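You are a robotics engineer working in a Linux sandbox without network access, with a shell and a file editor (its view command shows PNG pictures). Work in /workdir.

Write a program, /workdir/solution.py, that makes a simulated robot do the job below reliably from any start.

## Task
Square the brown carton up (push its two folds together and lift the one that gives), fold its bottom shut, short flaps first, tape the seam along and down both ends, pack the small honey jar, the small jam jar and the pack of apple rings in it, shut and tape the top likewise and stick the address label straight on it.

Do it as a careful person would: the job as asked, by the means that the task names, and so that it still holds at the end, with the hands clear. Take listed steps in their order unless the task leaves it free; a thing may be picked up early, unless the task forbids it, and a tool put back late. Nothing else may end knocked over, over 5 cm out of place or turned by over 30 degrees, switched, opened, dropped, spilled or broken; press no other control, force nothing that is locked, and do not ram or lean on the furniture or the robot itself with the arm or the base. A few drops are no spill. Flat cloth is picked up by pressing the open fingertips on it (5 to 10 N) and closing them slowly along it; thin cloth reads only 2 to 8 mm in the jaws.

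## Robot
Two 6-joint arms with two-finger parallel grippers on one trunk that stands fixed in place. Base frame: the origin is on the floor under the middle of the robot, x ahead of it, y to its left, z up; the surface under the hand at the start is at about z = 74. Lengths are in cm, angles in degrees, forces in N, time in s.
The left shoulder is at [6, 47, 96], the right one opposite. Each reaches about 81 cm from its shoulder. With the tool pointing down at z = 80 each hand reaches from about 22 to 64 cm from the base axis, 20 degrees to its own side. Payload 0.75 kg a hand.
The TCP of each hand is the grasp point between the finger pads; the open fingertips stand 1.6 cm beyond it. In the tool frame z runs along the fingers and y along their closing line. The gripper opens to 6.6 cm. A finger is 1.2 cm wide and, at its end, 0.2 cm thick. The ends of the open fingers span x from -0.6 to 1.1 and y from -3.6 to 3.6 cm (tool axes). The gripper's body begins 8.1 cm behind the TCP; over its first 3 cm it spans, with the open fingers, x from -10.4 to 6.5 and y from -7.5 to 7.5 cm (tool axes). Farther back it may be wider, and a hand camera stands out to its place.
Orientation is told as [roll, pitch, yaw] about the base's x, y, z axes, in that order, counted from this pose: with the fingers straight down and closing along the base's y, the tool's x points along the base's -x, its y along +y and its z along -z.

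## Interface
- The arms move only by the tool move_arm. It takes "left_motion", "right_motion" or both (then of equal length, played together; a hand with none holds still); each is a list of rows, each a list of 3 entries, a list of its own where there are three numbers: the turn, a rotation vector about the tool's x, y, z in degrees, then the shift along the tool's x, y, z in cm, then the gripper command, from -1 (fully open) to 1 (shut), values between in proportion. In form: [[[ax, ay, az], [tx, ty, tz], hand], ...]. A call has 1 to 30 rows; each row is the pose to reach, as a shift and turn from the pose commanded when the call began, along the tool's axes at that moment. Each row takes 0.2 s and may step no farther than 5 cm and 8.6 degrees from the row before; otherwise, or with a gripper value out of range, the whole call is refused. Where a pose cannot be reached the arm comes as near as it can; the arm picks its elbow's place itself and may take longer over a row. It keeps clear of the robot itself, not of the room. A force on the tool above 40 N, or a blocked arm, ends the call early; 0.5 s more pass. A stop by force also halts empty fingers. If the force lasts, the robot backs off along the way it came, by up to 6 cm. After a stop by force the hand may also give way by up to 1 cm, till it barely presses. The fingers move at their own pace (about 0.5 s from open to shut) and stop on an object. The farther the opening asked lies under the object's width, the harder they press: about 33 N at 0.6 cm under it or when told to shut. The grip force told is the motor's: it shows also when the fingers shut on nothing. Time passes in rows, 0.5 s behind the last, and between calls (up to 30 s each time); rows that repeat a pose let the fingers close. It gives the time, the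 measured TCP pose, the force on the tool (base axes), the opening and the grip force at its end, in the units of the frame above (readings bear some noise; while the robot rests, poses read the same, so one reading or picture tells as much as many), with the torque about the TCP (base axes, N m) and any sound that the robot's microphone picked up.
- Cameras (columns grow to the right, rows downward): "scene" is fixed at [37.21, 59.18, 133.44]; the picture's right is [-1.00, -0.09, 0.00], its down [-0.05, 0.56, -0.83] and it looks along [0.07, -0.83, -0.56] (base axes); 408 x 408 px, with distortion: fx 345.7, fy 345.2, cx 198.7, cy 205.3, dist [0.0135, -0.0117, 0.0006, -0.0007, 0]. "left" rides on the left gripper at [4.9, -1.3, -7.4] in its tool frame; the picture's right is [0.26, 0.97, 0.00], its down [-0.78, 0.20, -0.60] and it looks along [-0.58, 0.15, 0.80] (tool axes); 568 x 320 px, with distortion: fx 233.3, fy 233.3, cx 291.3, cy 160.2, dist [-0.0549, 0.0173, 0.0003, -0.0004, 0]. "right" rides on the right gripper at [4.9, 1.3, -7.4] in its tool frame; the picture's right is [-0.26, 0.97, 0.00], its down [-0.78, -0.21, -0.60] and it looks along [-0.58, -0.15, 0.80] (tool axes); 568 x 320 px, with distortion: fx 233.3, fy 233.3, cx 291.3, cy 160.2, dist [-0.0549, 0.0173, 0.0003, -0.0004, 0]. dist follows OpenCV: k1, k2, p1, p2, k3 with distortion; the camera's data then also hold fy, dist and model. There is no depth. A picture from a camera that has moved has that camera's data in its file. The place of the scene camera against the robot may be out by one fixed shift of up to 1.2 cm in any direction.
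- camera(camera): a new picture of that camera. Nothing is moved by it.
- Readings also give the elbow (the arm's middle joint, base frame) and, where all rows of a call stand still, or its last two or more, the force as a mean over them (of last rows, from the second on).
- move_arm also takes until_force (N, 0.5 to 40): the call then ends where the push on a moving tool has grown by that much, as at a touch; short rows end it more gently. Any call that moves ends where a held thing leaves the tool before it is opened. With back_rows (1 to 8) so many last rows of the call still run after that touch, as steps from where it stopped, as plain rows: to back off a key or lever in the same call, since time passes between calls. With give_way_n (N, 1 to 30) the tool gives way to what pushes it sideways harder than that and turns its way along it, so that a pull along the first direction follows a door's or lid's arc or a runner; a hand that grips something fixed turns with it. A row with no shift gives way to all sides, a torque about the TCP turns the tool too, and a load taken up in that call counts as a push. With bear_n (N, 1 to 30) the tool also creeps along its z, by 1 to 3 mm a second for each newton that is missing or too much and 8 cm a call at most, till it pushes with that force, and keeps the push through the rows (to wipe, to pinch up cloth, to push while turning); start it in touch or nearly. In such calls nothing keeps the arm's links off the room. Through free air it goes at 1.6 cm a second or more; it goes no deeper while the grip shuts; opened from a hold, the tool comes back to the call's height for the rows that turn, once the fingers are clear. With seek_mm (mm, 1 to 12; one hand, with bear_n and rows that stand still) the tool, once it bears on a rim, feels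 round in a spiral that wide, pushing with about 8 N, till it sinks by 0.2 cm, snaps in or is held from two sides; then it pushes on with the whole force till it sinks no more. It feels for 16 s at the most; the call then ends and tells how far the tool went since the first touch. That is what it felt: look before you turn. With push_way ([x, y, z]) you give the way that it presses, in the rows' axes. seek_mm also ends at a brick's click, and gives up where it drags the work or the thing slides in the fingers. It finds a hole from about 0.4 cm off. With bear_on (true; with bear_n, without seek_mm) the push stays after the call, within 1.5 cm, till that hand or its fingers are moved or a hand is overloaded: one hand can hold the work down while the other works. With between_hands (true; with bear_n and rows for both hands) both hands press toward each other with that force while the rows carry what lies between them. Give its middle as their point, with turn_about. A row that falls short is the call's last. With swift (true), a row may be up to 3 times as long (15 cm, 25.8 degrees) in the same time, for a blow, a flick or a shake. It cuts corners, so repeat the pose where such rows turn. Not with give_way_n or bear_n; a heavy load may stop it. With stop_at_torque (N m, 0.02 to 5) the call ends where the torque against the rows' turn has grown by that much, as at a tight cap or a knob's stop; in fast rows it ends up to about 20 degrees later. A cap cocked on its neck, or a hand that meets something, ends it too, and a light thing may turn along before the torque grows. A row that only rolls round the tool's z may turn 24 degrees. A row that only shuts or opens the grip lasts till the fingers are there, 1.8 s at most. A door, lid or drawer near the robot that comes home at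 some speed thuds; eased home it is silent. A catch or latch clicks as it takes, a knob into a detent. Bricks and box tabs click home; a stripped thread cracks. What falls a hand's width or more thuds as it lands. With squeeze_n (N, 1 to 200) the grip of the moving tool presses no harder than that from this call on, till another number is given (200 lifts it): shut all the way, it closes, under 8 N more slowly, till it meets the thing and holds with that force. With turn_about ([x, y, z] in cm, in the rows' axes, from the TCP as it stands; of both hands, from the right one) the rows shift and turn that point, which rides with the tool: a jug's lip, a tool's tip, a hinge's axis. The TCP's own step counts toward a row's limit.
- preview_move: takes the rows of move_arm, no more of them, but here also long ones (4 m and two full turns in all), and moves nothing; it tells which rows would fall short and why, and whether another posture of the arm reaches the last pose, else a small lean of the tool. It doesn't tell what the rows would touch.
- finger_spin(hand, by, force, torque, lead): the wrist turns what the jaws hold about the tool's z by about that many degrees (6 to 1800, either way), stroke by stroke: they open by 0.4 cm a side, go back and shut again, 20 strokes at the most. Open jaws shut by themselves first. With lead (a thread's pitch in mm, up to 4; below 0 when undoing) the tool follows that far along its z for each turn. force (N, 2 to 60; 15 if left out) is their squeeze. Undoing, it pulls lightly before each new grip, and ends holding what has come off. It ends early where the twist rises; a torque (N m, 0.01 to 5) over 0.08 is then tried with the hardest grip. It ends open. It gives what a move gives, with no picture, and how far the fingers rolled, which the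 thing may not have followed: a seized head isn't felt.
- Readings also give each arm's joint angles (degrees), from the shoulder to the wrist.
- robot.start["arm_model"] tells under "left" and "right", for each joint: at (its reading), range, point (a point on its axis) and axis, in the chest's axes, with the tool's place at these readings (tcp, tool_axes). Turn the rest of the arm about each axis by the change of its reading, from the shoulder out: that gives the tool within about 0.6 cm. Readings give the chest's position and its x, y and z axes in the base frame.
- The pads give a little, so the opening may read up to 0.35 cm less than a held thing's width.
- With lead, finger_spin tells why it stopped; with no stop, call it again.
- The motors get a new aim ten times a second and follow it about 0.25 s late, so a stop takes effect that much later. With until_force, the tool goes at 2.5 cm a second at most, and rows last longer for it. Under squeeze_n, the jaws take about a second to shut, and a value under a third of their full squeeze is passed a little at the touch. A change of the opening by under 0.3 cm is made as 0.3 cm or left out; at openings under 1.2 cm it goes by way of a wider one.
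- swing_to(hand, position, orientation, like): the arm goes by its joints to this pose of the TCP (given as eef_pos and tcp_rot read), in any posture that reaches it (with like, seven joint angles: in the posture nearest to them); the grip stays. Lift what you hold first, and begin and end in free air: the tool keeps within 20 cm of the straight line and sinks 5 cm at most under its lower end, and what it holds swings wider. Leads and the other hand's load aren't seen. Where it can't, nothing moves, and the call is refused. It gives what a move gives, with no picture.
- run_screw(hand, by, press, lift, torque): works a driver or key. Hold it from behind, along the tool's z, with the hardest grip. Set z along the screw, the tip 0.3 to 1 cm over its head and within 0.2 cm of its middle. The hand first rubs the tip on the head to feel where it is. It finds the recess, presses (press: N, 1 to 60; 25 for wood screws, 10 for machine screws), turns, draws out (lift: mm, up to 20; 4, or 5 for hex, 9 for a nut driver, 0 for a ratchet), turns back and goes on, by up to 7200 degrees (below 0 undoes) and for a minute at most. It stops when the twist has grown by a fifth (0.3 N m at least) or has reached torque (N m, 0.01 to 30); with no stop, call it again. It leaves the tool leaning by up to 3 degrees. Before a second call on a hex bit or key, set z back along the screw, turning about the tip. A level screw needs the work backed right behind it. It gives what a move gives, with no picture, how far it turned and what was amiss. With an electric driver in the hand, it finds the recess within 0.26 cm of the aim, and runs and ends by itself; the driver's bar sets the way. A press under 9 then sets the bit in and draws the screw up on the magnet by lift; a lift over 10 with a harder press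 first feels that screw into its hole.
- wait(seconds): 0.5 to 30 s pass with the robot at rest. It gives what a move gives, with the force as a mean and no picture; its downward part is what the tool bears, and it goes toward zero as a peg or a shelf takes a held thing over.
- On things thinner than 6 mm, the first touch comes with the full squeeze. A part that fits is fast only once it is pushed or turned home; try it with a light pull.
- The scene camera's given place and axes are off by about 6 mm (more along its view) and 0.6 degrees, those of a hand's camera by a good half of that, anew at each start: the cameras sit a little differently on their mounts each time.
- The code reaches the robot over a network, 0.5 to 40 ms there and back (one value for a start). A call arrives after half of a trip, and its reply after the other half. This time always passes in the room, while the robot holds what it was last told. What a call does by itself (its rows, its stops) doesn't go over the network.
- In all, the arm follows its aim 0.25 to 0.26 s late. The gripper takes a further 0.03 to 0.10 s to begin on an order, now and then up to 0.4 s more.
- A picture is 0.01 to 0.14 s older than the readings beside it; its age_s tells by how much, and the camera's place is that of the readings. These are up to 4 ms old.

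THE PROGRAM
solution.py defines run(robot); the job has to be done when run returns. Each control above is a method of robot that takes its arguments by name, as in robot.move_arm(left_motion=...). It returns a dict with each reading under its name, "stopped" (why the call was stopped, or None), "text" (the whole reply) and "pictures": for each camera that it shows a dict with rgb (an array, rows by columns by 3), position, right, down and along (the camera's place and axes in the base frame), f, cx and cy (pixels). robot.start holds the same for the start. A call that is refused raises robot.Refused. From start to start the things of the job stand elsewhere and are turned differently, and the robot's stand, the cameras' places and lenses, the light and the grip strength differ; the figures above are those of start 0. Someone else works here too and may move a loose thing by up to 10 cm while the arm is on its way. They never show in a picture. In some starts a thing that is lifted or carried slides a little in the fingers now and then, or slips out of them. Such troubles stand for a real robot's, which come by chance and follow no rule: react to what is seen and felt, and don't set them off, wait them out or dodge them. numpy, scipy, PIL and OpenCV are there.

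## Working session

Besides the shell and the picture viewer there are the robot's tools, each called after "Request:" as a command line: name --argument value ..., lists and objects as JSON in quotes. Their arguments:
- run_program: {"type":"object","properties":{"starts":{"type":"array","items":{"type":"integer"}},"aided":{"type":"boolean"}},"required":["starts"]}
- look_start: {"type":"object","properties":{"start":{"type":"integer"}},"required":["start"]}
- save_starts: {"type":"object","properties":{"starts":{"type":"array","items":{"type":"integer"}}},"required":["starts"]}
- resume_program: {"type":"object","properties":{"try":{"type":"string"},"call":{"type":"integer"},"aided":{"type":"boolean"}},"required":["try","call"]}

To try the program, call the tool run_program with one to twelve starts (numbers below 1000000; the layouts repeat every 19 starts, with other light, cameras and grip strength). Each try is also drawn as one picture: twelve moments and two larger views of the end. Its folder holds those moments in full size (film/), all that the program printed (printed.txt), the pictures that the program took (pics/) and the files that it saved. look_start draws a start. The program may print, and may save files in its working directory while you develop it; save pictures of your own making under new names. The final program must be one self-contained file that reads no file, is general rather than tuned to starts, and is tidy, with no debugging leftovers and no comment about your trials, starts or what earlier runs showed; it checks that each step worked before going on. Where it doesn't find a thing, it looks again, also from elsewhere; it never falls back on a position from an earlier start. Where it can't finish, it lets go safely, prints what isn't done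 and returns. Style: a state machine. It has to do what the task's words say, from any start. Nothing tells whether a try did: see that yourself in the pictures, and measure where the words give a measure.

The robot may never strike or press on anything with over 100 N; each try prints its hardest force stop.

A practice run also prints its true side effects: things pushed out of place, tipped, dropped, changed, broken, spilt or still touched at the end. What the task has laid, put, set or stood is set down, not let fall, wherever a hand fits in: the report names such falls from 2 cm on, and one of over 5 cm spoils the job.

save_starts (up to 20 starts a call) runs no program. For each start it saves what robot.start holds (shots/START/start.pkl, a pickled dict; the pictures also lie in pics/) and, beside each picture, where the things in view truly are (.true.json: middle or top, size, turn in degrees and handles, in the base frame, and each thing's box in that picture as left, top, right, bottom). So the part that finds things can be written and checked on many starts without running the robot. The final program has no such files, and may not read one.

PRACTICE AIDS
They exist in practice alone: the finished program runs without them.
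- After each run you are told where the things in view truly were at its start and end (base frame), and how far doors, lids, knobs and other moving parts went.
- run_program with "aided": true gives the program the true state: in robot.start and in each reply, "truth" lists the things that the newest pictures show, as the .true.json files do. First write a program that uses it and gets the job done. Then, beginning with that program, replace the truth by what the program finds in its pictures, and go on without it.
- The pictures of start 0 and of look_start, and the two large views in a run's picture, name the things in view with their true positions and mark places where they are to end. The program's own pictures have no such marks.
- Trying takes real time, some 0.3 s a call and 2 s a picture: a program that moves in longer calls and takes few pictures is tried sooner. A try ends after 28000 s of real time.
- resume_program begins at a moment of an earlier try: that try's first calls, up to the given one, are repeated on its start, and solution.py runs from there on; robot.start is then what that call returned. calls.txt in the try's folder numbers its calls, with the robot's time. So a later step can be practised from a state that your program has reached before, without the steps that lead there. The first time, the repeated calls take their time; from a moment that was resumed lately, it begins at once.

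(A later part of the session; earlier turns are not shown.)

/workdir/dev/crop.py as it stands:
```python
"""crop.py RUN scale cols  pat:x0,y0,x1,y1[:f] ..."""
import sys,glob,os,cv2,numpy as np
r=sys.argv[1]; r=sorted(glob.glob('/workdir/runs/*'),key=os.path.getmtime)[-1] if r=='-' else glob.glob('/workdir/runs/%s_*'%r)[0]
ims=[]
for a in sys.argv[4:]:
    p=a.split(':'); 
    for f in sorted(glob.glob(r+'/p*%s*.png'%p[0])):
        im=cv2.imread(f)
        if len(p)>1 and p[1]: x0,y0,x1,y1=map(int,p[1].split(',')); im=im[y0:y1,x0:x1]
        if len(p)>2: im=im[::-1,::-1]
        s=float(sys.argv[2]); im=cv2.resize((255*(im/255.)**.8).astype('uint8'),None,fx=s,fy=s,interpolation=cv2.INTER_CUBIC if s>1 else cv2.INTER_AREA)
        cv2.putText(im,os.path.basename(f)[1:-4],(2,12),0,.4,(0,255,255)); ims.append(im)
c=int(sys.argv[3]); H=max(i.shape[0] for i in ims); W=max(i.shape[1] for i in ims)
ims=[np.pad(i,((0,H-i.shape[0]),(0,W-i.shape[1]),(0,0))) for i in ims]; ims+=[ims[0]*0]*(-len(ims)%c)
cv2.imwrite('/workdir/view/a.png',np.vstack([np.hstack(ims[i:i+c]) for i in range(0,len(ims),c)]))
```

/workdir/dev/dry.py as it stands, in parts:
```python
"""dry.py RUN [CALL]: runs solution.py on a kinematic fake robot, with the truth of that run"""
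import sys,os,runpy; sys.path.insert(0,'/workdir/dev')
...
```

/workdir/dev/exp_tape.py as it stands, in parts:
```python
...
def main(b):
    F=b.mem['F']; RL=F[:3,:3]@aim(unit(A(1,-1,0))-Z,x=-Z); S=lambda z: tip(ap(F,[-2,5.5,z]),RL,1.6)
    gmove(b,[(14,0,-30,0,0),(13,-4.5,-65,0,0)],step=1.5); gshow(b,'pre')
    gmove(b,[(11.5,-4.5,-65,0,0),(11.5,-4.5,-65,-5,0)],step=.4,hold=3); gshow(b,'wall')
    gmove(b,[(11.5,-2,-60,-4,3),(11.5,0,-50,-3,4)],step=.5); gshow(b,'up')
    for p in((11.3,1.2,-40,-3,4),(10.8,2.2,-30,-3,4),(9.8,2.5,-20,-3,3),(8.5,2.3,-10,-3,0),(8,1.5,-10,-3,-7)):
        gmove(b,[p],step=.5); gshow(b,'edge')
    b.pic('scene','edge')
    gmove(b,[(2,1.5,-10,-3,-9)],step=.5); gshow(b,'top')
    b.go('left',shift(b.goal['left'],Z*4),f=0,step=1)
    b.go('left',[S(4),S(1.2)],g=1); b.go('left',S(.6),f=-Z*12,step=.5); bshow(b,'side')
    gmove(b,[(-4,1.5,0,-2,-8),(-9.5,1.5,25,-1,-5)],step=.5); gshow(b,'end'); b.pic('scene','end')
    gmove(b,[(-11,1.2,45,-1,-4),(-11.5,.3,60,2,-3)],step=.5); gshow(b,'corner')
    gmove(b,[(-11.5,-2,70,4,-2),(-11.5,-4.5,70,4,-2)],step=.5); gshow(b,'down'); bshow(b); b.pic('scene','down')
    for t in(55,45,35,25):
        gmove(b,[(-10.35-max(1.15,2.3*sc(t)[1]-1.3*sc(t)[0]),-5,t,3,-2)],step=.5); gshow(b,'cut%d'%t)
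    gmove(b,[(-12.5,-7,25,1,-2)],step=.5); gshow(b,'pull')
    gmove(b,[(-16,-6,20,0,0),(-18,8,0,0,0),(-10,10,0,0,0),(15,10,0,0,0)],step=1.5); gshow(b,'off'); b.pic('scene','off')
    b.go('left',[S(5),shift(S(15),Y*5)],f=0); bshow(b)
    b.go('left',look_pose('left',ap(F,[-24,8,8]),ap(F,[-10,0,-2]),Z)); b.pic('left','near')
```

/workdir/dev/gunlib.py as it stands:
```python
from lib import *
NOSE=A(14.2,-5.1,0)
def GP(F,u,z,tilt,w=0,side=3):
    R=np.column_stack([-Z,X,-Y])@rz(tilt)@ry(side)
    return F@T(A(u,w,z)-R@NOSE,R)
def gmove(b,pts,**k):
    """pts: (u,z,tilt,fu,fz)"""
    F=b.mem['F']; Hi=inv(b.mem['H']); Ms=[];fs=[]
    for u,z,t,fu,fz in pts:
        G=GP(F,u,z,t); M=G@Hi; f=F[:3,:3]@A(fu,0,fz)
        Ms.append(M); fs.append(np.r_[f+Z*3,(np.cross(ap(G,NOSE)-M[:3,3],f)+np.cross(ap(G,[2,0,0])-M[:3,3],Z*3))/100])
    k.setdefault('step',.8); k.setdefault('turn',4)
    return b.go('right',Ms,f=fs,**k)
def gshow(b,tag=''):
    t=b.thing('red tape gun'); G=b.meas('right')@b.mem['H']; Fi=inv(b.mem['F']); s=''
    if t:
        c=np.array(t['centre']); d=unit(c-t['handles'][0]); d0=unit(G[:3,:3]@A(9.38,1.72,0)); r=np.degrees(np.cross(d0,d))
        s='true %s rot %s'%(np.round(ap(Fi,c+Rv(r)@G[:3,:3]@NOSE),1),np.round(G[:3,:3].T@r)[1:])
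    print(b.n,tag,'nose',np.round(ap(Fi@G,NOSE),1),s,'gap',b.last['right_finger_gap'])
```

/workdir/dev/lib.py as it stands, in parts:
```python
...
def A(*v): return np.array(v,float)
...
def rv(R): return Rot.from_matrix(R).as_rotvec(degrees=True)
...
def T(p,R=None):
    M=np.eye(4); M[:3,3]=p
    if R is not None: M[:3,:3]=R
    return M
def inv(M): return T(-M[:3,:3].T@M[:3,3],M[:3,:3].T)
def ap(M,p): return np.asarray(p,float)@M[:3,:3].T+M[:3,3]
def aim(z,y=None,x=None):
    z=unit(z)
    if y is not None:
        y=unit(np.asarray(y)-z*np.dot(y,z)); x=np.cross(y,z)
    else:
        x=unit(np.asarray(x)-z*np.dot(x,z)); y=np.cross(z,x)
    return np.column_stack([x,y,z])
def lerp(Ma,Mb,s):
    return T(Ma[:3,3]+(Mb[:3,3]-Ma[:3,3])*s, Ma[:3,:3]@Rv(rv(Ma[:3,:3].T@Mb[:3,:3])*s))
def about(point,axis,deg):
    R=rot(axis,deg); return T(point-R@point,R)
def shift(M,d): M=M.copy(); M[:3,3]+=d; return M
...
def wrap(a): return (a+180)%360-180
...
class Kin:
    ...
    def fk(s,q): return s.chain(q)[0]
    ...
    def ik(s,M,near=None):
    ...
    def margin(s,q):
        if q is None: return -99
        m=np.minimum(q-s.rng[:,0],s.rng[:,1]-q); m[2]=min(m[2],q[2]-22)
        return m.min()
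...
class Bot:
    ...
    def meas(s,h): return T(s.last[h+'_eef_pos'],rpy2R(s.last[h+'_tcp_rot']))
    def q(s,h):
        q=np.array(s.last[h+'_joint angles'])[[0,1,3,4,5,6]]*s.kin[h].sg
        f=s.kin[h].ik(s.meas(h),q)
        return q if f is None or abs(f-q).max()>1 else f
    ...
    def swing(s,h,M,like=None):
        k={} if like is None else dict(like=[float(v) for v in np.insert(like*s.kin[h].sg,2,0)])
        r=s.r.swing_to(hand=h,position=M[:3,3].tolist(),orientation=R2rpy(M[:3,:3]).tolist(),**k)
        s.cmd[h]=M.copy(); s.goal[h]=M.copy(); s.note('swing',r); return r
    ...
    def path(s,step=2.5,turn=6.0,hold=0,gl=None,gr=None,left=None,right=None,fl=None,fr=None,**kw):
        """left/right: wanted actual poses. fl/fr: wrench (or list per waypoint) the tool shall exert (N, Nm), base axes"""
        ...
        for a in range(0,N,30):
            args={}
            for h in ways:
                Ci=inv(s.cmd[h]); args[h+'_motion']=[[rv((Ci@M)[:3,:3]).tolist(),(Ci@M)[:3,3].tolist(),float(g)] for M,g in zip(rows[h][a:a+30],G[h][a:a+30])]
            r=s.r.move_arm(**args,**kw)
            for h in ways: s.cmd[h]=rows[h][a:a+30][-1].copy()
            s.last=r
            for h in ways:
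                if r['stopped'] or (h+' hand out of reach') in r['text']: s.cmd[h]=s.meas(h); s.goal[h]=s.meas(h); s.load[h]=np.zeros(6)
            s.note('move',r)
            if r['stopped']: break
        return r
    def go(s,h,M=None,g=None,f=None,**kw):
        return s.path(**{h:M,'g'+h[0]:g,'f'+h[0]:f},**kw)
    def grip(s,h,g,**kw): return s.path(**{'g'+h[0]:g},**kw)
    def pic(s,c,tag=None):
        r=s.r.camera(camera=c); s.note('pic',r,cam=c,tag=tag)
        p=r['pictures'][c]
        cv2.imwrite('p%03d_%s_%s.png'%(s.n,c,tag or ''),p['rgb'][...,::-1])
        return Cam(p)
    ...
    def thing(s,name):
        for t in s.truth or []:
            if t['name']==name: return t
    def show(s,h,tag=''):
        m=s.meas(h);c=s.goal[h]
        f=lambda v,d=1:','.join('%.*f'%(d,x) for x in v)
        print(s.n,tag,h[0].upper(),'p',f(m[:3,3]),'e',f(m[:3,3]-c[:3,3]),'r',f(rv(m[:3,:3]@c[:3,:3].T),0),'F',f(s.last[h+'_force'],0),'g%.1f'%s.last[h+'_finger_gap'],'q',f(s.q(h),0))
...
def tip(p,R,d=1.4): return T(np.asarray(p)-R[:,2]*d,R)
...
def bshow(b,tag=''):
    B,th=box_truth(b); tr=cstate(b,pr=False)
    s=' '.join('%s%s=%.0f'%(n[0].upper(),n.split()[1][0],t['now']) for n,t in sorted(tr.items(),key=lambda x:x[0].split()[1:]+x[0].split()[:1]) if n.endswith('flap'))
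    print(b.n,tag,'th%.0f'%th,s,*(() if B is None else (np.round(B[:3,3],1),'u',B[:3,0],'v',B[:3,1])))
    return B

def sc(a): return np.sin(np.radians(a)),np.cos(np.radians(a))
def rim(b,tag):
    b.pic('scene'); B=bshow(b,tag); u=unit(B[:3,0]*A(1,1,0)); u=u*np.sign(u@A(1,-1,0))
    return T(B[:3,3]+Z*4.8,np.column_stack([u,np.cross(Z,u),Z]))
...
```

View /workdir/view/a.png

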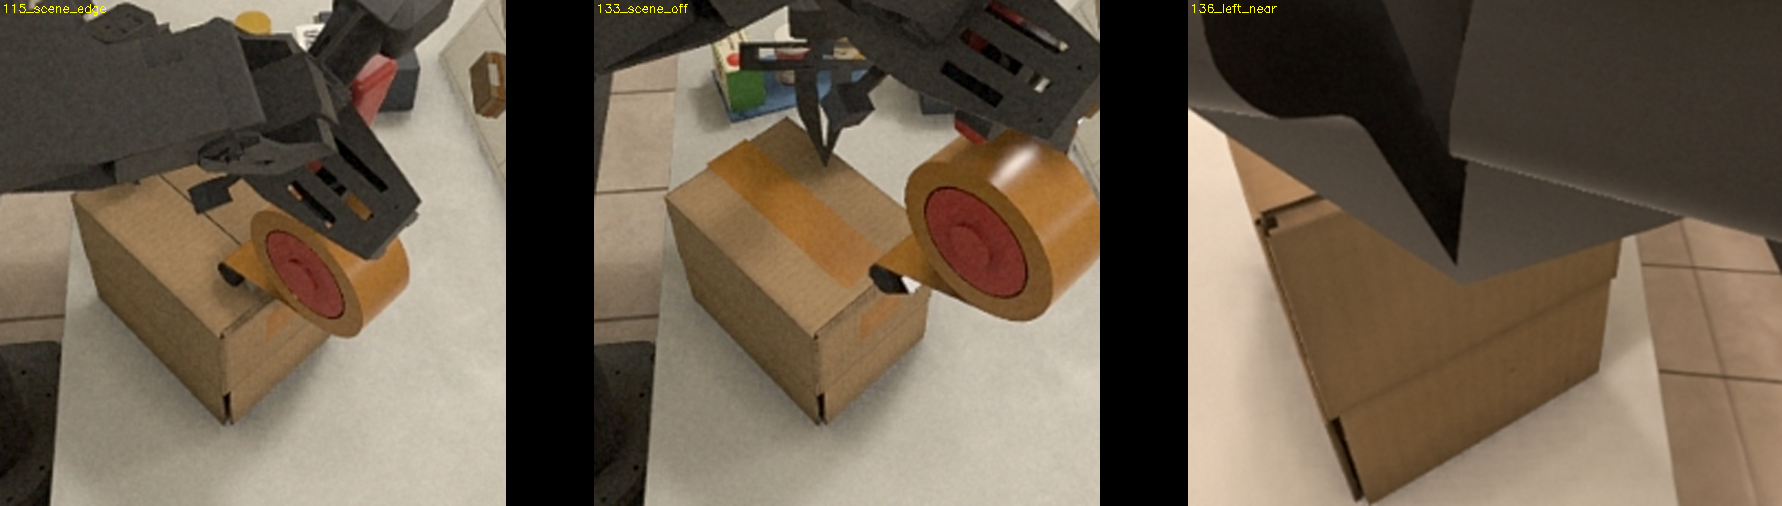

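```bash
cd /workdir; python3 - <<'E'
s=open('solution.py').read()
i=s.index("    gmove(b,[(11.5,-2,-60"); j=s.index("    gmove(b,[(2,1.5")
s=s[:i]+'''    gmove(b,[(11.5,-3,-68,-5,4),(11.5,.5,-68,-5,4)],step=.5); gshow(b,'up')
    nu=lambda: ap(inv(F)@b.meas('right')@b.mem['H'],NOSE)[0]
    u0=nu()
    for z in(1.3,2,2.7,3.4):
        gmove(b,[(11.3,z,-65,-5,4)],step=.5); gshow(b,'climb')
        if nu()<u0-.6: break
    for p in((10.3,2.2,-45,-5,1),(9.3,1.7,-25,-4,-4),(7,1.5,-10,-3,-7)):
        gmove(b,[p],step=.5); gshow(b,'edge')
'''+s[j:]
s=s.replace("    b.go('left',[S(5),shift(S(15),Y*5)],f=0); bshow(b)","    b.go('left',[S(5),shift(S(15),Y*5)],f=0,g=-1); bshow(b)").replace("ap(F,[-24,8,8]),ap(F,[-10,0,-2])","ap(F,[-24,8,8]),ap(F,[-10,0,-8])").replace("(15,10,0,0,0)]","(20,10,0,0,0)]")
open('solution.py','w').write(s)
E
python3 dev/dry.py 041 106
```

```text
dry ok, t=297
```

Request:
resume_program --try "041_start18" --call 106 --aided true

```text
start 18: the program ran to its end; ended at 299 s after 30 calls; force stops 0; side effects: parcel gun is still touched; picture: runs/045_start18/film.png
truly, at the start (base frame, cm): brown carton middle [45.4, -8.2, 74.2], turned -89.0 degrees; small honey jar middle [47.6, 20.8, 78.2], turned -74.0 degrees; brown carton inside top [41.2, -8.2, 81.3], turned -89.0 degrees; small jam jar middle [40.6, 18.8, 78.2], turned -74.0 degrees; pack of apple rings middle [33.5, 16.8, 78.3], turned -74.0 degrees; address label middle [57.8, 16.5, 81.5], turned -90.0 degrees; brown carton left bottom flap middle [37.3, -5.2, 74.8], turned to 0.0 degrees (shut 90.0, open 0.0); brown carton front bottom flap middle [37.0, -8.3, 74.2], turned to 0.0 degrees (shut 90.0, open 0.0); brown carton back bottom flap middle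 [37.1, -22.2, 75.1], turned to 0.0 degrees (shut 90.0, open 0.0); brown carton left wall middle [45.3, -5.2, 74.8], turned to 2.0 degrees (shut 90.0, open 0.0); brown carton right bottom flap middle [37.5, -25.3, 74.4], turned to -0.0 degrees (shut 90.0, open 0.0); brown carton back wall middle [45.5, -22.2, 75.1], turned to 178.0 degrees (shut 90.0, open 0.0); farm goods board middle [40.6, 18.8, 74.4], turned -74.0 degrees; brown carton right wall middle [45.5, -25.2, 74.4], turned to 2.0 degrees (shut 90.0, open 0.0); brown carton left top flap middle [53.3, -5.1, 74.8], turned to 0.0 degrees (shut 90.0, open 0.0); brown carton front top flap middle [53.8, -8.1, 74.2], turned to 0.0 degrees (shut 90.0, open 0.0)
truly, at the end (base frame, cm): brown carton middle [32.0, -20.6, 85.9], turned -50.0 degrees; brown carton inside top [37.5, -16.0, 90.1], turned -50.0 degrees; address label middle [57.8, 16.5, 81.5], turned -90.0 degrees; red tape gun middle [54.9, -36.9, 114.7], turned 179.0 degrees; brown carton left wall middle [31.0, -8.2, 85.9], turned to 89.8 degrees (shut 90.0, open 0.0); brown carton left bottom flap middle [33.3, -10.9, 90.3], turned to 89.9 degrees (shut 90.0, open 0.0); brown carton back bottom flap middle [40.3, -13.7, 90.7], turned to 90.1 degrees (shut 90.0, open 0.0); brown carton left top flap middle [31.0, -8.2, 77.9], turned to -0.0 degrees (shut 90.0, open 0.0); brown carton back wall middle [43.0, -11.4, 85.9], turned to 90.2 degrees (shut 90.0, open 0.0); brown carton front bottom flap middle [34.7, -18.3, 90.7], turned to 90.2 degrees (shut 90.0, open 0.0); brown carton back top flap middle [43.1, -11.3, 77.5], turned to -1.7 degrees (shut 90.0, open 0.0); brown carton right bottom flap middle [41.7, -21.1, 90.3], turned to 89.9 degrees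 (shut 90.0, open 0.0); brown carton front top flap middle [32.0, -20.6, 77.5], turned to 1.1 degrees (shut 90.0, open 0.0); brown carton right wall middle [44.0, -23.8, 85.9], turned to 89.8 degrees (shut 90.0, open 0.0); brown carton right top flap middle [44.0, -23.8, 77.9], turned to 0.0 degrees (shut 90.0, open 0.0); label feeder middle [61.3, 16.5, 77.7], turned -90.0 degrees
truly, parts that move: brown carton left bottom flap turns from 90 (shut) to 0 (open) degrees: 0 at the start, 0 to 90 on the way, 89.9 at the end; brown carton front bottom flap turns from 90 (shut) to 0 (open) degrees: 0 at the start, 0 to 90.4 on the way, 90.2 at the end; brown carton back bottom flap turns from 90 (shut) to 0 (open) degrees: 0 at the start, 0 to 90.1 on the way, 90.1 at the end; brown carton left wall turns from 90 (shut) to 0 (open) degrees: 2 at the start, 2 to 89.8 on the way, 89.8 at the end; brown carton right bottom flap turns from 90 (shut) to 0 (open) degrees: -0 at the start, -0 to 90 on the way, 89.9 at the end; brown carton back wall turns from 90 (shut) to 0 (open) degrees: 178 at the start, 90.2 to 178 on the way, 90.2 at the end; brown carton right wall turns from 90 (shut) to 0 (open) degrees: 2 at the start, 2 to 89.8 on the way, 89.8 at the end; brown carton left top flap turns from 90 (shut) to 0 (open) degrees: 0 at the start, 0 to 0 on the way, -0 at the end
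107 pre nose [13.1 -0.1 -5.1] true [12.6 -0.7 -5. ] rot [-1. -1.] gap 2.18
108 wall nose [11.9 -0.1 -5.5] true [11.5 -0.9 -5.7] rot [-2.  0.] gap 2.18
   !! 109 move heard: rip, rip
109 up nose [11.5 -0.2  0.3] true [11.5 -1.1 -1.6] rot [-2.  5.] gap 2.28
110 climb nose [11.4 -0.2  0.9] true [11.6 -0.8 -1.1] rot [-2.  5.] gap 2.28
111 climb nose [11.3 -0.1  1.5] true [11.5 -0.9 -0.6] rot [-2.  6.] gap 2.31
   !! 112 move heard: rip
112 climb nose [10.3 -0.   3. ] true [10.3 -0.7  1.3] rot [-2.  4.] gap 2.28
113 edge nose [9.5 0.1 2.1] true [ 9.5 -0.7  1.5] rot [-2.  1.] gap 2.21
114 edge nose [ 9.2 -0.1  1.6] true [ 9.2 -0.7  1.3] rot [-1.  1.] gap 2.18
   !! 115 move heard: rip
115 edge nose [ 6.2 -0.3  1.2] true [ 5.7 -0.8  1.3] rot [-1. -1.] gap 2.18
   !! 116 move heard: rip, rip
116 top nose [ 1.3 -0.4  1.2] true [ 0.7 -1.2  1.3] rot [-2. -2.] gap 2.18
119 side th90 Bb=90 Fb=90 Lb=90 Rb=90 Ft=1 Rt=0 [ 40.1 -16.6  85.9] u [ 0.62 -0.78  0.  ] v [-0. -0. -1.]
   !! 121 move heard: snap
121 end nose [-9.9 -0.4  0.8] true [-9.6 -1.6  1.3] rot [-4.  1.] gap 2.18
123 corner nose [-11.4  -0.5  -0.7] true [-11.7  -1.7  -0.2] rot [-4. -0.] gap 2.18
124 down nose [-11.2  -0.4  -5.3] true [-11.7  -1.9  -4.9] rot [-4. -1.] gap 2.18
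124  th90 Bb=90 Fb=90 Lb=90 Rb=90 Ft=1 Rt=0 [ 40.1 -16.6  85.9] u [ 0.62 -0.78  0.  ] v [-0. -0. -1.]
126 cut55 nose [-11.2  -0.5  -6.4] true [-11.8  -1.6  -6.2] rot [-4. -2.] gap 2.18
127 cut45 nose [-11.3  -0.5  -6.3] true [-11.9  -1.6  -6. ] rot [-4. -2.] gap 2.18
128 cut35 nose [-11.5  -0.5  -5.8] true [-12.   -1.5  -5.6] rot [-3. -2.] gap 2.21
129 cut25 nose [-12.2  -0.4  -5.4] true [-13.   -1.1  -5.2] rot [-3. -3.] gap 2.21
130 pull nose [-13.6  -0.   -6.8] true [-14.4  -1.   -6.6] rot [-4. -3.] gap 2.21
132 off nose [20.  -0.1  9.9] true [19.3 -1.8  9.9] rot [-5. -2.] gap 2.18
134  th90 Bb=90 Fb=90 Lb=90 Rb=90 Ft=1 Rt=0 [ 37.5 -16.   85.9] u [ 0.64 -0.77  0.  ] v [-0. -0. -1.]
```

```bash
cd /workdir; python3 dev/crop.py 045 2.2 4 scene_end:80,140,290,370 scene_down:80,140,290,370 scene_off:80,140,290,370 left_near:170,50,380,280:f; sed -n '112,125p' runs/045_start18/calls.txt | tr '\n' ';'; grep -n "heard" runs/044_start18/printed.txt | head -3
```

```text
112 234.9 s move_arm;113 238.2 s move_arm;114 241.7 s move_arm;115 245.2 s move_arm;116 247.8 s move_arm;117 250.3 s move_arm;118 252.8 s move_arm;119 254.5 s move_arm;120 261.1 s move_arm;121 265.2 s move_arm;122 265.2 s camera;123 271.7 s move_arm;124 275.6 s move_arm;125 275.7 s camera;3:   !! 109 move heard: rip
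9:   !! 114 move heard: snap, rip
11:   !! 116 move heard: rip, rip
```

View /workdir/view/a.png

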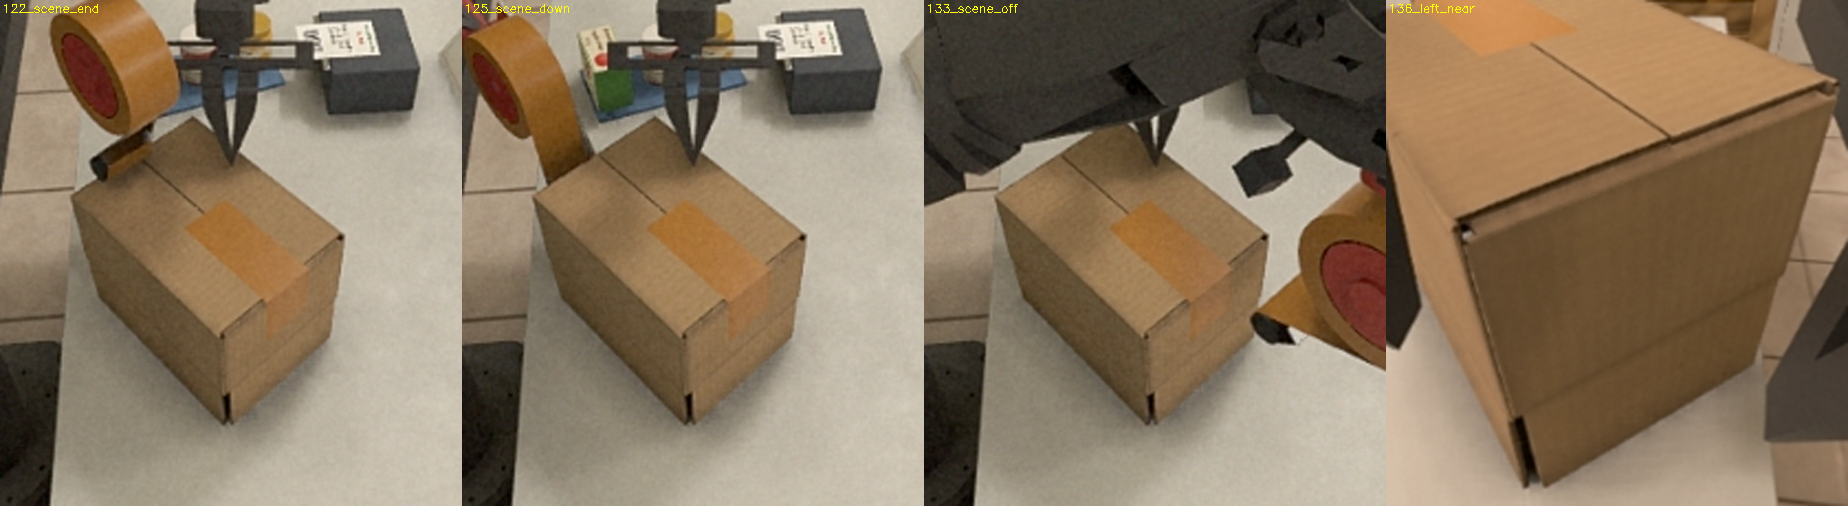

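```bash
cd /workdir; cp solution.py dev/exp_tape.py
python3 - <<'E'
import json
for s in range(19):
    d={}
    for c in('left','right','scene'):
        for t in json.load(open('/workdir/shots/%d/pics/000_%s.true.json'%(s,c)))['things']: d[t['name']]=t
    f=lambda n: '%4.0f,%4.0f,%4.0f'%(*d[n]['centre'][:2],d[n]['yaw']) if n in d else ' '*14
    g=lambda n: '%3.0f,%3.0f'%tuple(d[n]['centre'][:2]) if n in d else ' '*7
    cam=json.load(open('/workdir/shots/%d/pics/000_scene.json'%s))
    print('%2d'%s,'C',f('brown carton'),'B',f('farm goods board'),'H',g('small honey jar'),'J',g('small jam jar'),'P',g('pack of apple rings'),'L',f('address label'),'G',f('red tape gun'),'cam',[round(x) for x in cam['position']])
E
```

```text
 0 C   50, -12,-120 B   39,  12, -84 H  46, 13 J  39, 12 P  32, 11 L   58,  11, -87 G                cam [37, 59, 133]
 1 C   49, -14,-112 B   33,  12,-168 H  35,  4 J  33, 12 P  32, 19 L   54,   9, -63 G                cam [15, -66, 152]
 2 C                B   40,   4, -99 H  47,  2 J  40,  4 P  32,  5 L   57,  -1, -88 G                cam [16, -110, 169]
 3 C   50,  -8, -93 B   37,  15, 116 H  31, 12 J  37, 15 P  44, 18 L   57,  14, -65 G                cam [35, -90, 185]
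 4 C   46,  -6, -80 B   41,  16,   1 H  41, 23 J  41, 16 P  42,  8 L   53,  16, -87 G   42, -38,  19 cam [-14, 47, 180]
 5 C   54, -20, -92 B   45,  10,-119 H  52,  6 J  45, 10 P  39, 13 L   63,  10,-111 G   51, -54,   2 cam [14, 71, 177]
 6 C   45,  -9, -98 B   31,  17,   7 H  30, 24 J  31, 17 P  32,  9 L   58,  15, -74 G   44, -44,   6 cam [28, 72, 141]
 7 C   51, -16, -70 B   38,   9, -89 H  45, 10 J  38,  9 P  31,  9 L   58,   9, -89 G                cam [31, 54, 144]
 8 C   50, -10, -86 B   43,  11, -80 H  50, 12 J  43, 11 P  36, 10 L   63,  11, -83 G   52, -45,   0 cam [15, 79, 165]
 9 C   45, -22,-103 B   39,   4, -87 H  46,  4 J  39,  4 P  32,  4 L   58,   2,-116 G   46, -54,  -5 cam [38, 55, 139]
10 C                B   34,  16, -23 H  37, 23 J  34, 16 P  31, 10 L   54,  16, -79 G   43, -37,  10 cam [49, 72, 142]
11 C                B   38,  25,-119 H  45, 22 J  38, 25 P  32, 29 L   57,  21, -75 G                cam [-5, -84, 169]
12 C                B   38,  14,  61 H  32, 18 J  38, 14 P  45, 10 L   57,   9, -87 G                cam [41, 45, 168]
13 C   45,  -8,-107 B   37,  20,  45 H  32, 26 J  37, 20 P  42, 15 L   58,  18, -91 G                cam [-9, 37, 160]
14 C                B   37,  11,-118 H  44,  8 J  37, 11 P  31, 15 L   54,   8, -81 G                cam [26, -57, 157]
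15 C   40,  -8, -78 B                H  31, 22 J  36, 17 P  41, 11 L   52,  13, -80 G                cam [30, -74, 137]
16 C   46, -17, -91 B   35,   6, -11 H  36, 13 J  35,  6 P  33, -1 L   50,   7, -78 G                cam [15, -78, 141]
17 C   50, -21, -85 B   44,   9,-174 H  45,  2 J  44,  9 P  43, 17 L   61,   9, -95 G                cam [12, -79, 139]
18 C   45,  -8, -89 B   41,  19, -74 H  48, 21 J  41, 19 P  34, 17 L   58,  16, -90 G                cam [40, -61, 148]
```

```bash
cd /workdir; sed -i 's/w=0,side=3/w=.4,side=0/' dev/gunlib.py; python3 - <<'E'
s=open('dev/exp_tape.py').read()
i=s.index("    for t in(55,45,35,25)")
s=s[:i]+'''    gmove(b,[(-10.35-max(1.15,2.3*sc(t)[1]-1.3*sc(t)[0]),-5,t,3,-2) for t in(55,45,35,25)],step=.5); gshow(b,'cut')
    gmove(b,[(-16,-5,20,0,0),(-18,8,0,0,0)],step=1.5)
    b.go('left',[S(5),shift(S(15),Y*10)],f=0); bshow(b)
    gmove(b,[(-10,10,0,0,0),(20,8,0,0,0)],step=2.5)
    M=b.mem['M']; G=b.mem['G']; n=G[:3,0]; k=b.kin['right']
    arc=lambda a: shift(M,n*(19.7-19.7*sc(a)[1]+2.9*sc(a)[0])+Z*(19.7*sc(a)[0]+2.9*sc(a)[1]-2.9))
    q0=b.q('right'); q1=k.ik(shift(arc(56),Z*6))
    b.go('right',[k.fk(q0+(q1-q0)*s) for s in np.linspace(0,1,7)[1:]],turn=8); b.pic('scene','off')
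    b.go('right',[arc(a) for a in(56,48,40,32,24,16,8,0)],f=[Z*a/20 for a in(56,48,40,32,24,16,8,0)],step=1); b.pic('scene'); print(b.thing('red tape gun'),G[:3,3])
    b.grip('right',-.3,hold=2); b.go('right',shift(M,Z*14)); b.pic('scene'); print(b.thing('red tape gun'))
    flip(b)
def flip(b):
    F=rim(b,'flip'); u=F[:3,0]; k=b.kin['right']
    end=lambda sg,c,d=0: tip(A(sg*(10.35+d),-3.3,-3.5),aim(-X*sg*sc(c)[1]+Y*sc(c)[0],x=Y),1.6)
    q0=b.q('right'); q1=k.ik(F@shift(end(1,50,5),Z*6)); print(q1)
    b.go('right',[k.fk(q0+(q1-q0)*s) for s in np.linspace(0,1,7)[1:]],turn=8)
    b.path(left=[F@shift(end(-1,30,6),Z*10),F@end(-1,30,3)],right=[F@shift(end(1,50,4),Z*3),F@end(1,50,3)],gl=-.4,gr=-.4)
    L,R=end(-1,30,.3),end(1,50,.45)
    b.path(left=F@L,right=F@R,step=.6); b.show('left'); b.show('right')
    b.path(fl=u*10,fr=-u*10,hold=1); b.show('left'); b.show('right'); rim(b,'squeeze')
    def B(a,lift): return F@T([0,0,-8.55+7.35*sc(a)[0]+8.55*sc(a)[1]+lift])@about(A(0,0,-8.2),X,-a)
    for an in ((0,15,30,45),(60,75,90)):
        b.path(left=[B(a,1.5)@L for a in an],right=[B(a,1.5)@R for a in an],step=1,turn=4); b.pic('scene','turn'); bshow(b); b.show('left'); b.show('right')
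    b.path(left=B(90,0)@L,right=B(90,0)@R,step=.4); b.path(fl=0,fr=0); b.path(left=shift(b.goal['left'],-u*3),right=shift(b.goal['right'],u*3),step=1)
    b.path(left=[shift(b.goal['left'],Z*15),shift(b.goal['left'],Z*18+Y*15)],right=shift(b.goal['right'],Z*12)); b.pic('scene','lying'); bshow(b)
'''
s=s.replace("; gshow(b,'climb')","").replace("; gshow(b,'edge')","")
open('solution.py','w').write(s)
E
V=1 python3 dev/dry.py 041 106 | tail -14 | cut -c1-150
```

```text
   !! 140 move 
   !! 141 move 
DRY joint jump left [-55.54  12.23  98.86  -9.1    8.01  65.61] [-57.55  12.09 102.63  68.11   2.86  -8.7 ]
DRY joint jump left [-57.55  12.09 102.63  68.11   2.86  -8.7 ] [-59.52  14.45 105.99 130.35   9.53 -68.17]
   !! 142 move 
   !! 143 move 
143  L p 35.1,-6.8,85.4 e -0.1,-0.1,-0.9 r 1,0,-0 F -1,-2,22 g3.4 q -70,49,99,150,61,-74
143  R p 41.2,-29.8,86.9 e -0.0,0.0,0.6 r 0,-1,-0 F -6,-2,-6 g2.2 q 2,36,141,126,89,92
   !! 144 move 
144  L p 34.8,-7.4,87.8 e -0.4,-0.6,1.6 r -1,-1,-1 F -1,-2,22 g3.4 q -70,47,99,152,61,-75
144  R p 40.4,-28.8,85.6 e -0.9,1.0,-0.7 r -0,1,3 F -6,-2,-6 g2.2 q 3,38,140,124,88,92
   !! 145 pic 
145 squeeze th90 Bb=90 Fb=90 Lb=90 Rb=90 Bt=0 Ft=1 Lt=0 Rt=0 [ 42.4 -17.2  85. ] u [ 0.27 -0.95  0.18] v [ 0.22 -0.12 -0.97]
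```

```bash
cd /workdir; cat >> dev/lib.py <<'E'
def branch(b,h,way):
    k=b.kin[h]; q0=k.ik(way[0]); best=None
    if q0 is None: raise RuntimeError('unreachable %s'%way[0][:3,3])
    for q in(q0,wrap(q0*A(1,1,1,1,-1,1)+A(0,0,0,180,0,180))):
        p=q; m=k.margin(q)
        for Ma,Mb in zip(way,way[1:]):
            for s in np.linspace(0,1,7)[1:]:
                p=k.ik(lerp(Ma,Mb,s),p); m=min(m,k.margin(p))
                if p is None: raise RuntimeError('unreachable %s'%Mb[:3,3])
        c=min(m,8)*100-abs(q-b.q(h)).sum()
        if best is None or c>best[0]: best=c,q
    return best[1]
def jump(b,h,way):
    b.swing(h,way[0],like=branch(b,h,way))
E
python3 - <<'E'
s=open('solution.py').read()
i=s.index("    q0=b.q('right'); q1=k.ik(F@shift"); j=s.index("    L,R=end(")
s=s[:i]+'''    E=about(A(0,0,-8.2),X,-90)
    jump(b,'right',[F@shift(end(1,50,5),Z*10),F@end(1,50),F@E@end(1,50)]); jump(b,'left',[F@shift(end(-1,30,6),Z*12),F@end(-1,30),F@E@end(-1,30)])
    b.path(left=F@end(-1,30,3),right=F@end(1,50,3),gl=-.4,gr=-.4)
'''+s[j:]
open('solution.py','w').write(s)
E
V=1 python3 dev/dry.py 041 106 | grep -v '!!' | tail -14 | cut -c1-150
```

```text
139 flip th90 Bb=90 Fb=90 Lb=90 Rb=90 Bt=0 Ft=1 Lt=0 Rt=0 [ 42.4 -17.2  85. ] u [ 0.27 -0.95  0.18] v [ 0.22 -0.12 -0.97]
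143  L p 35.1,-6.8,85.4 e -0.1,-0.1,-0.9 r 1,0,-0 F -1,-2,22 g3.4 q -70,49,99,-30,-61,106
143  R p 41.2,-29.8,86.9 e -0.0,0.0,0.6 r 0,-1,-0 F -6,-2,-6 g2.2 q 2,36,141,-54,-89,-88
144  L p 34.8,-7.4,87.8 e -0.4,-0.6,1.6 r -1,-1,-1 F -1,-2,22 g3.4 q -70,47,99,-28,-61,105
144  R p 40.4,-28.8,85.6 e -0.9,1.0,-0.7 r -0,1,3 F -6,-2,-6 g2.2 q 3,38,140,-56,-88,-88
145 squeeze th90 Bb=90 Fb=90 Lb=90 Rb=90 Bt=0 Ft=1 Lt=0 Rt=0 [ 42.4 -17.2  85. ] u [ 0.27 -0.95  0.18] v [ 0.22 -0.12 -0.97]
147  th90 Bb=90 Fb=90 Lb=90 Rb=90 Bt=0 Ft=1 Lt=0 Rt=0 [ 42.4 -17.2  85. ] u [ 0.27 -0.95  0.18] v [ 0.22 -0.12 -0.97]
147  L p 39.4,-6.3,94.0 e -0.2,-0.8,2.0 r -2,-1,-1 F -1,-2,22 g3.4 q -60,31,97,-20,-21,66
147  R p 45.1,-27.3,91.7 e -0.6,1.3,-0.5 r 0,1,2 F -6,-2,-6 g2.2 q 7,12,123,-97,-48,-0
149  th90 Bb=90 Fb=90 Lb=90 Rb=90 Bt=0 Ft=1 Lt=0 Rt=0 [ 42.4 -17.2  85. ] u [ 0.27 -0.95  0.18] v [ 0.22 -0.12 -0.97]
149  L p 43.3,-5.1,86.0 e -0.4,-0.8,-0.0 r -1,0,-1 F -1,-2,22 g3.4 q -47,42,86,78,-25,-63
149  R p 49.4,-25.7,85.9 e -0.8,1.6,-0.5 r 1,1,2 F -6,-2,-6 g2.2 q 11,37,84,-137,-72,65
154  th90 Bb=90 Fb=90 Lb=90 Rb=90 Bt=0 Ft=1 Lt=0 Rt=0 [ 42.4 -17.2  85. ] u [ 0.27 -0.95  0.18] v [ 0.22 -0.12 -0.97]
```

Request:
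resume_program --try "041_start18" --call 106 --aided true

```text
start 18: the program crashed; ended at 329 s after 44 calls; force stops 0; side effects: parcel is still touched; picture: runs/046_start18/film.png
truly, at the start (base frame, cm): brown carton middle [45.4, -8.2, 74.2], turned -89.0 degrees; small honey jar middle [47.6, 20.8, 78.2], turned -74.0 degrees; brown carton inside top [41.2, -8.2, 81.3], turned -89.0 degrees; small jam jar middle [40.6, 18.8, 78.2], turned -74.0 degrees; pack of apple rings middle [33.5, 16.8, 78.3], turned -74.0 degrees; address label middle [57.8, 16.5, 81.5], turned -90.0 degrees; brown carton left bottom flap middle [37.3, -5.2, 74.8], turned to 0.0 degrees (shut 90.0, open 0.0); brown carton front bottom flap middle [37.0, -8.3, 74.2], turned to 0.0 degrees (shut 90.0, open 0.0); brown carton back bottom flap middle [37.1, -22.2, 75.1], turned to 0.0 degrees (shut 90.0, open 0.0); brown carton left wall middle [45.3, -5.2, 74.8], turned to 2.0 degrees (shut 90.0, open 0.0); brown carton right bottom flap middle [37.5, -25.3, 74.4], turned to -0.0 degrees (shut 90.0, open 0.0); brown carton back wall middle [45.5, -22.2, 75.1], turned to 178.0 degrees (shut 90.0, open 0.0); farm goods board middle [40.6, 18.8, 74.4], turned -74.0 degrees; brown carton right wall middle [45.5, -25.2, 74.4], turned to 2.0 degrees (shut 90.0, open 0.0); brown carton left top flap middle [53.3, -5.1, 74.8], turned to 0.0 degrees (shut 90.0, open 0.0); brown carton front top flap middle [53.8, -8.1, 74.2], turned to 0.0 degrees (shut 90.0, open 0.0)
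truly, at the end (base frame, cm): brown carton middle [43.8, -10.5, 88.5], turned -15.0 degrees; small honey jar middle [47.6, 20.8, 78.2], turned -74.0 degrees; small jam jar middle [40.6, 18.8, 78.2], turned -74.0 degrees; pack of apple rings middle [33.5, 16.8, 78.3], turned -74.0 degrees; address label middle [57.8, 16.5, 81.5], turned -90.0 degrees; brown carton right top flap middle [51.5, -20.9, 81.4], turned to 0.9 degrees (shut 90.0, open 0.0); brown carton left wall middle [34.0, -7.8, 81.3], turned to 90.0 degrees (shut 90.0, open 0.0); brown carton left bottom flap middle [38.6, -4.4, 81.3], turned to 89.9 degrees (shut 90.0, open 0.0); brown carton front bottom flap middle [45.1, -5.9, 85.0], turned to 90.2 degrees (shut 90.0, open 0.0); brown carton right wall middle [53.6, -13.2, 81.4], turned to 90.0 degrees (shut 90.0, open 0.0); brown carton front top flap middle [41.6, -18.5, 88.0], turned to 8.0 degrees (shut 90.0, open 0.0); brown carton left top flap middle [31.9, -15.5, 81.4], turned to 0.0 degrees (shut 90.0, open 0.0); brown carton back bottom flap middle [45.1, -5.9, 77.7], turned to 90.3 degrees (shut 90.0, open 0.0); brown carton right bottom flap middle [51.4, -8.0, 81.4], turned to 89.9 degrees (shut 90.0, open 0.0); brown carton back top flap middle [41.6, -18.6, 74.2], turned to 1.1 degrees (shut 90.0, open 0.0); brown carton back wall middle [43.8, -10.5, 74.2], turned to 90.0 degrees (shut 90.0, open 0.0)
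truly, parts that move: brown carton left bottom flap turns from 90 (shut) to 0 (open) degrees: 0 at the start, 0 to 90 on the way, 89.9 at the end; brown carton front bottom flap turns from 90 (shut) to 0 (open) degrees: 0 at the start, 0 to 90.3 on the way, 90.2 at the end; brown carton back bottom flap turns from 90 (shut) to 0 (open) degrees: 0 at the start, 0 to 90.3 on the way, 90.3 at the end; brown carton left wall turns from 90 (shut) to 0 (open) degrees: 2 at the start, 2 to 90 on the way, 90 at the end; brown carton right bottom flap turns from 90 (shut) to 0 (open) degrees: -0 at the start, -0 to 90 on the way, 89.9 at the end; brown carton back wall turns from 90 (shut) to 0 (open) degrees: 178 at the start, 90 to 178 on the way, 90 at the end; brown carton right wall turns from 90 (shut) to 0 (open) degrees: 2 at the start, 2 to 90 on the way, 90 at the end; brown carton left top flap turns from 90 (shut) to 0 (open) degrees: 0 at the start, 0 to 0 on the way, 0 at the end
yaw': -14.0, 'tilt': 0, 'foot_top_z': [74.0, 79.8], 'handles': [[37.0, -42.4, 76.9]]}
137 flip th90 Bb=90 Fb=90 Lb=90 Rb=90 Rt=0 [ 40.1 -16.4  85.9] u [ 0.63 -0.78  0.  ] v [ 0.  0. -1.]
   !! 140 move left hand out of reach, approached as far as the arm can: row 4 (row 4: the arm would meet the robot's body; short by 1.4 cm and 0.0 degrees)
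141  L p 29.4,-9.9,88.0 e 0.1,-0.3,0.9 r -1,-0,0 F -3,12,6 g4.6 q -85,55,78,109,71,-47
141  R p 44.5,-28.8,89.1 e 0.5,-0.4,1.9 r -0,-0,-1 F 8,-2,-8 g4.6 q -2,36,120,-82,-86,-67
142  L p 29.3,-10.0,87.9 e 0.0,-0.4,0.7 r -1,-0,-0 F -9,17,6 g4.5 q -85,55,77,109,71,-47
142  R p 44.4,-28.7,89.3 e 0.3,-0.2,2.1 r 0,-1,-0 F 6,-7,4 g4.6 q -2,36,120,-82,-87,-68
143 squeeze th90 Bb=90 Fb=90 Lb=90 Rb=90 Ft=1 Rt=0 [ 40.6 -15.6  85.9] u [ 0.72 -0.69  0.  ] v [ 0.  0. -1.]
145  th90 Bb=90 Fb=90 Lb=90 Ft=1 Lt=-0 [ 42.4 -13.9  87.1] u [ 0.77 -0.64 -0.01] v [-0.5  -0.59 -0.64]
145  L p 33.1,-7.2,93.6 e 0.3,-0.4,0.7 r -2,-0,0 F 2,-9,-4 g4.6 q -77,34,91,97,45,-72
145  R p 47.1,-25.0,95.1 e -0.6,0.5,1.8 r 0,0,2 F -6,-3,1 g4.6 q 7,21,101,-116,-69,8
147  th90 Bb=90 Fb=90 Lb=90 Bt=1 Ft=11 Lt=0 Rt=0 [ 43.8 -10.5  81.3] u [ 0.96 -0.27  0.  ] v [-0.27 -0.96  0.  ]
147  L p 37.1,-5.1,90.1 e 0.9,-1.0,3.2 r -3,-3,0 F 2,-2,10 g4.6 q -63,31,101,144,19,-151
147  R p 50.5,-21.4,89.9 e -0.7,1.2,2.6 r 1,1,2 F -14,-6,6 g4.7 q 16,47,56,-143,-95,63
Traceback (most recent call last):
  File "solution.py", line 5, in run
    try: main(b)
         ~~~~^^^
  File "solution.py", line 35, in main
    flip(b)
    ~~~~^^^
  File "solution.py", line 49, in flip
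    b.path(left=[shift(b.goal['left'],Z*15),shift(b.goal['left'],Z*18+Y*15)],right=shift(b.goal['right'],Z*12)); b.pic('scene','lying'); bshow(b)
    ~~~~~~^^^^^^^^^^^^^^^^^^^^^^^^^^^^^^^^^^^^^^^^^^^^^^^^^^^^^^^^^^^^^^^^^^^^^^^^^^^^^^^^^^^^^^^^^^^^^^^^^^^^^
  File "/workdir/dev/lib.py", line 151, in path
    if qn is None or k.margin(qn)<-15 or (qn<k.rng[:,0]).any() or (qn>k.rng[:,1]).any(): raise RuntimeError('unreachable %s %s %s'%(h,M[:3,3],qn))
                                                                                         ^^^^^^^^^^^^^^^^^^^^^^^^^^^^^^^^^^^^^^^^^^^^^^^^^^^^^^^^^
RuntimeError: unreachable right [ 53.08 -24.96  95.82] [  12.35   48.77   41.57 -143.22 -106.56   68.66]
```

```bash
cd /workdir; head -12 runs/046_start18/printed.txt | cut -c1-170; grep -n "cut\|gun\|snap" runs/046_start18/printed.txt | cut -c1-200; ls runs/046_start18/film; python3 -c "
import cv2,glob
fs=sorted(glob.glob('/workdir/runs/046_start18/film/*'))
import numpy as np
ims=[cv2.imread(f) for f in fs]; print([i.shape for i in ims])
im=cv2.imread('/workdir/runs/046_start18/film.png'); print(im.shape)
cv2.imwrite('/workdir/view/a.png',im[im.shape[0]*11//20:])
"
```

```text
107 pre nose [13.1  0.1 -5.1] true [12.7 -0.5 -5.3] rot [-2. -0.] gap 2.18
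108 wall nose [11.9  0.3 -5.6] true [11.5 -0.4 -5.8] rot [-2. -0.] gap 2.18
   !! 109 move heard: rip, rip
109 up nose [11.6  0.2  0.2] true [11.5 -0.5 -1.1] rot [-2.  3.] gap 2.24
   !! 111 move heard: rip
   !! 114 move heard: rip
   !! 115 move heard: rip, rip
115 top nose [1.3 0.1 1.3] true [ 0.9 -0.3  1.3] rot [-1. -1.] gap 2.18
118 side th90 Bb=90 Fb=90 Lb=90 Rb=90 Ft=1 Rt=0 [ 40.1 -16.6  85.9] u [ 0.63 -0.78  0.  ] v [ 0. -0. -1.]
   !! 119 move heard: rip, rip, rip, rip
   !! 120 move heard: rip
120 end nose [-9.9 -0.1  0.8] true [-9.5 -0.1  1.3] rot [-0.  1.] gap 2.18
18:   !! 125 move heard: snap
19:126 cut nose [-12.5  -0.1  -5.6] true [-13.2   0.1  -5.5] rot [ 0. -3.] gap 2.21
21:{'name': 'red tape gun', 'centre': [46.5, -43.0, 76.9], 'size': [30.7, 12.5, 5.8], 'yaw': -14.0, 'tilt': 0, 'foot_top_z': [74.0, 79.9], 'handles': [[37.0, -42.4, 76.9]]} [ 46.1 -43.1  76.9]
22:{'name': 'red tape gun', 'centre': [46.5, -43.1, 76.9], 'size': [30.7, 12.5, 5.8], 'yaw': -14.0, 'tilt': 0, 'foot_top_z': [74.0, 79.8], 'handles': [[37.0, -42.4, 76.9]]}
00_222s.png
01_238s.png
02_252s.png
03_275s.png
04_292s.png
05_296s.png
06_302s.png
07_306s.png
08_306s.png
09_322s.png
10_325s.png
11_329s.png
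[(400, 640, 3), (400, 640, 3), (400, 640, 3), (400, 640, 3), (400, 640, 3), (400, 640, 3), (400, 640, 3), (400, 640, 3), (400, 640, 3), (400, 640, 3), (400, 640, 3), (400, 640, 3)]
(1000, 1280, 3)
```

View /workdir/view/a.png

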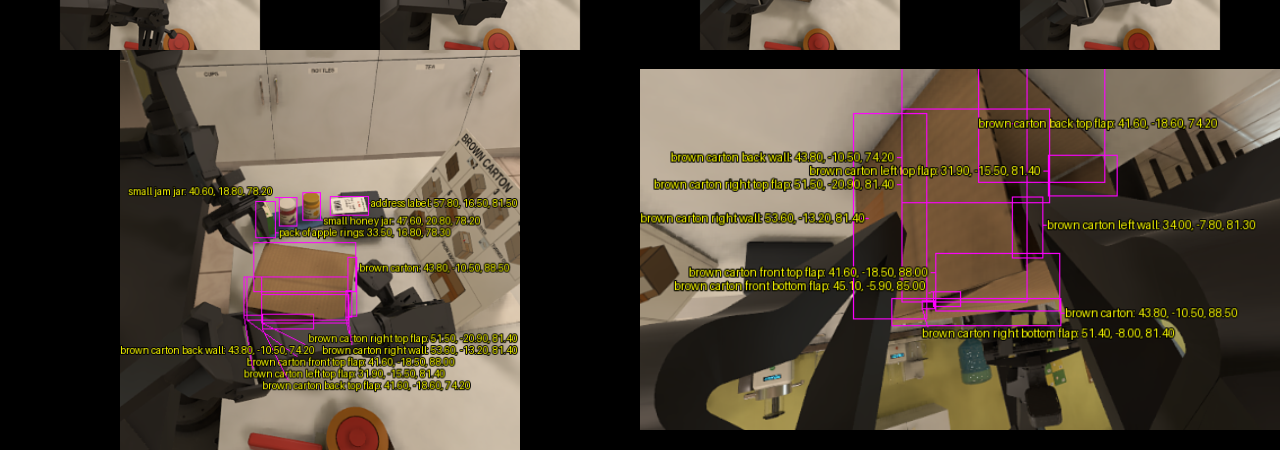

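```bash
cd /workdir; cp solution.py dev/exp_flip.py
sed -i "s/if r\['stopped'\] or (h+' hand out of reach') in r\['text'\]/if r['stopped'] or ' hand out of reach' in r['text']/" dev/lib.py
cat > solution.py <<'E'
import sys,re; sys.path.insert(0,'/workdir/dev')
from lib import *
def run(robot):
    b=Bot(robot,('046',137)); first=True
    for y,z,xd in((-5,82,-Z),(-5,88,-Z),(-5,94,-Z),(-5,100,-Z),(-5,108,-Z),(10,88,-Z),(-5,88,Y),(-5,100,Y)):
        Ci=inv(b.cmd['left']); rows=[]
        for x in range(44,16,-1):
            D=Ci@T([x,y,z],aim(X,x=xd)); rows.append([rv(D[:3,:3]).tolist(),D[:3,3].tolist(),0])
        t=robot.preview_move(left_motion=rows)['text']
        if first: print(t[:500]); first=False
        m=re.findall(r"row (\d+)[^;]*body",t); print(y,z,xd,'tcp x',45-int(m[0]) if m else t[:150])
E
```

```text
(no output)
```

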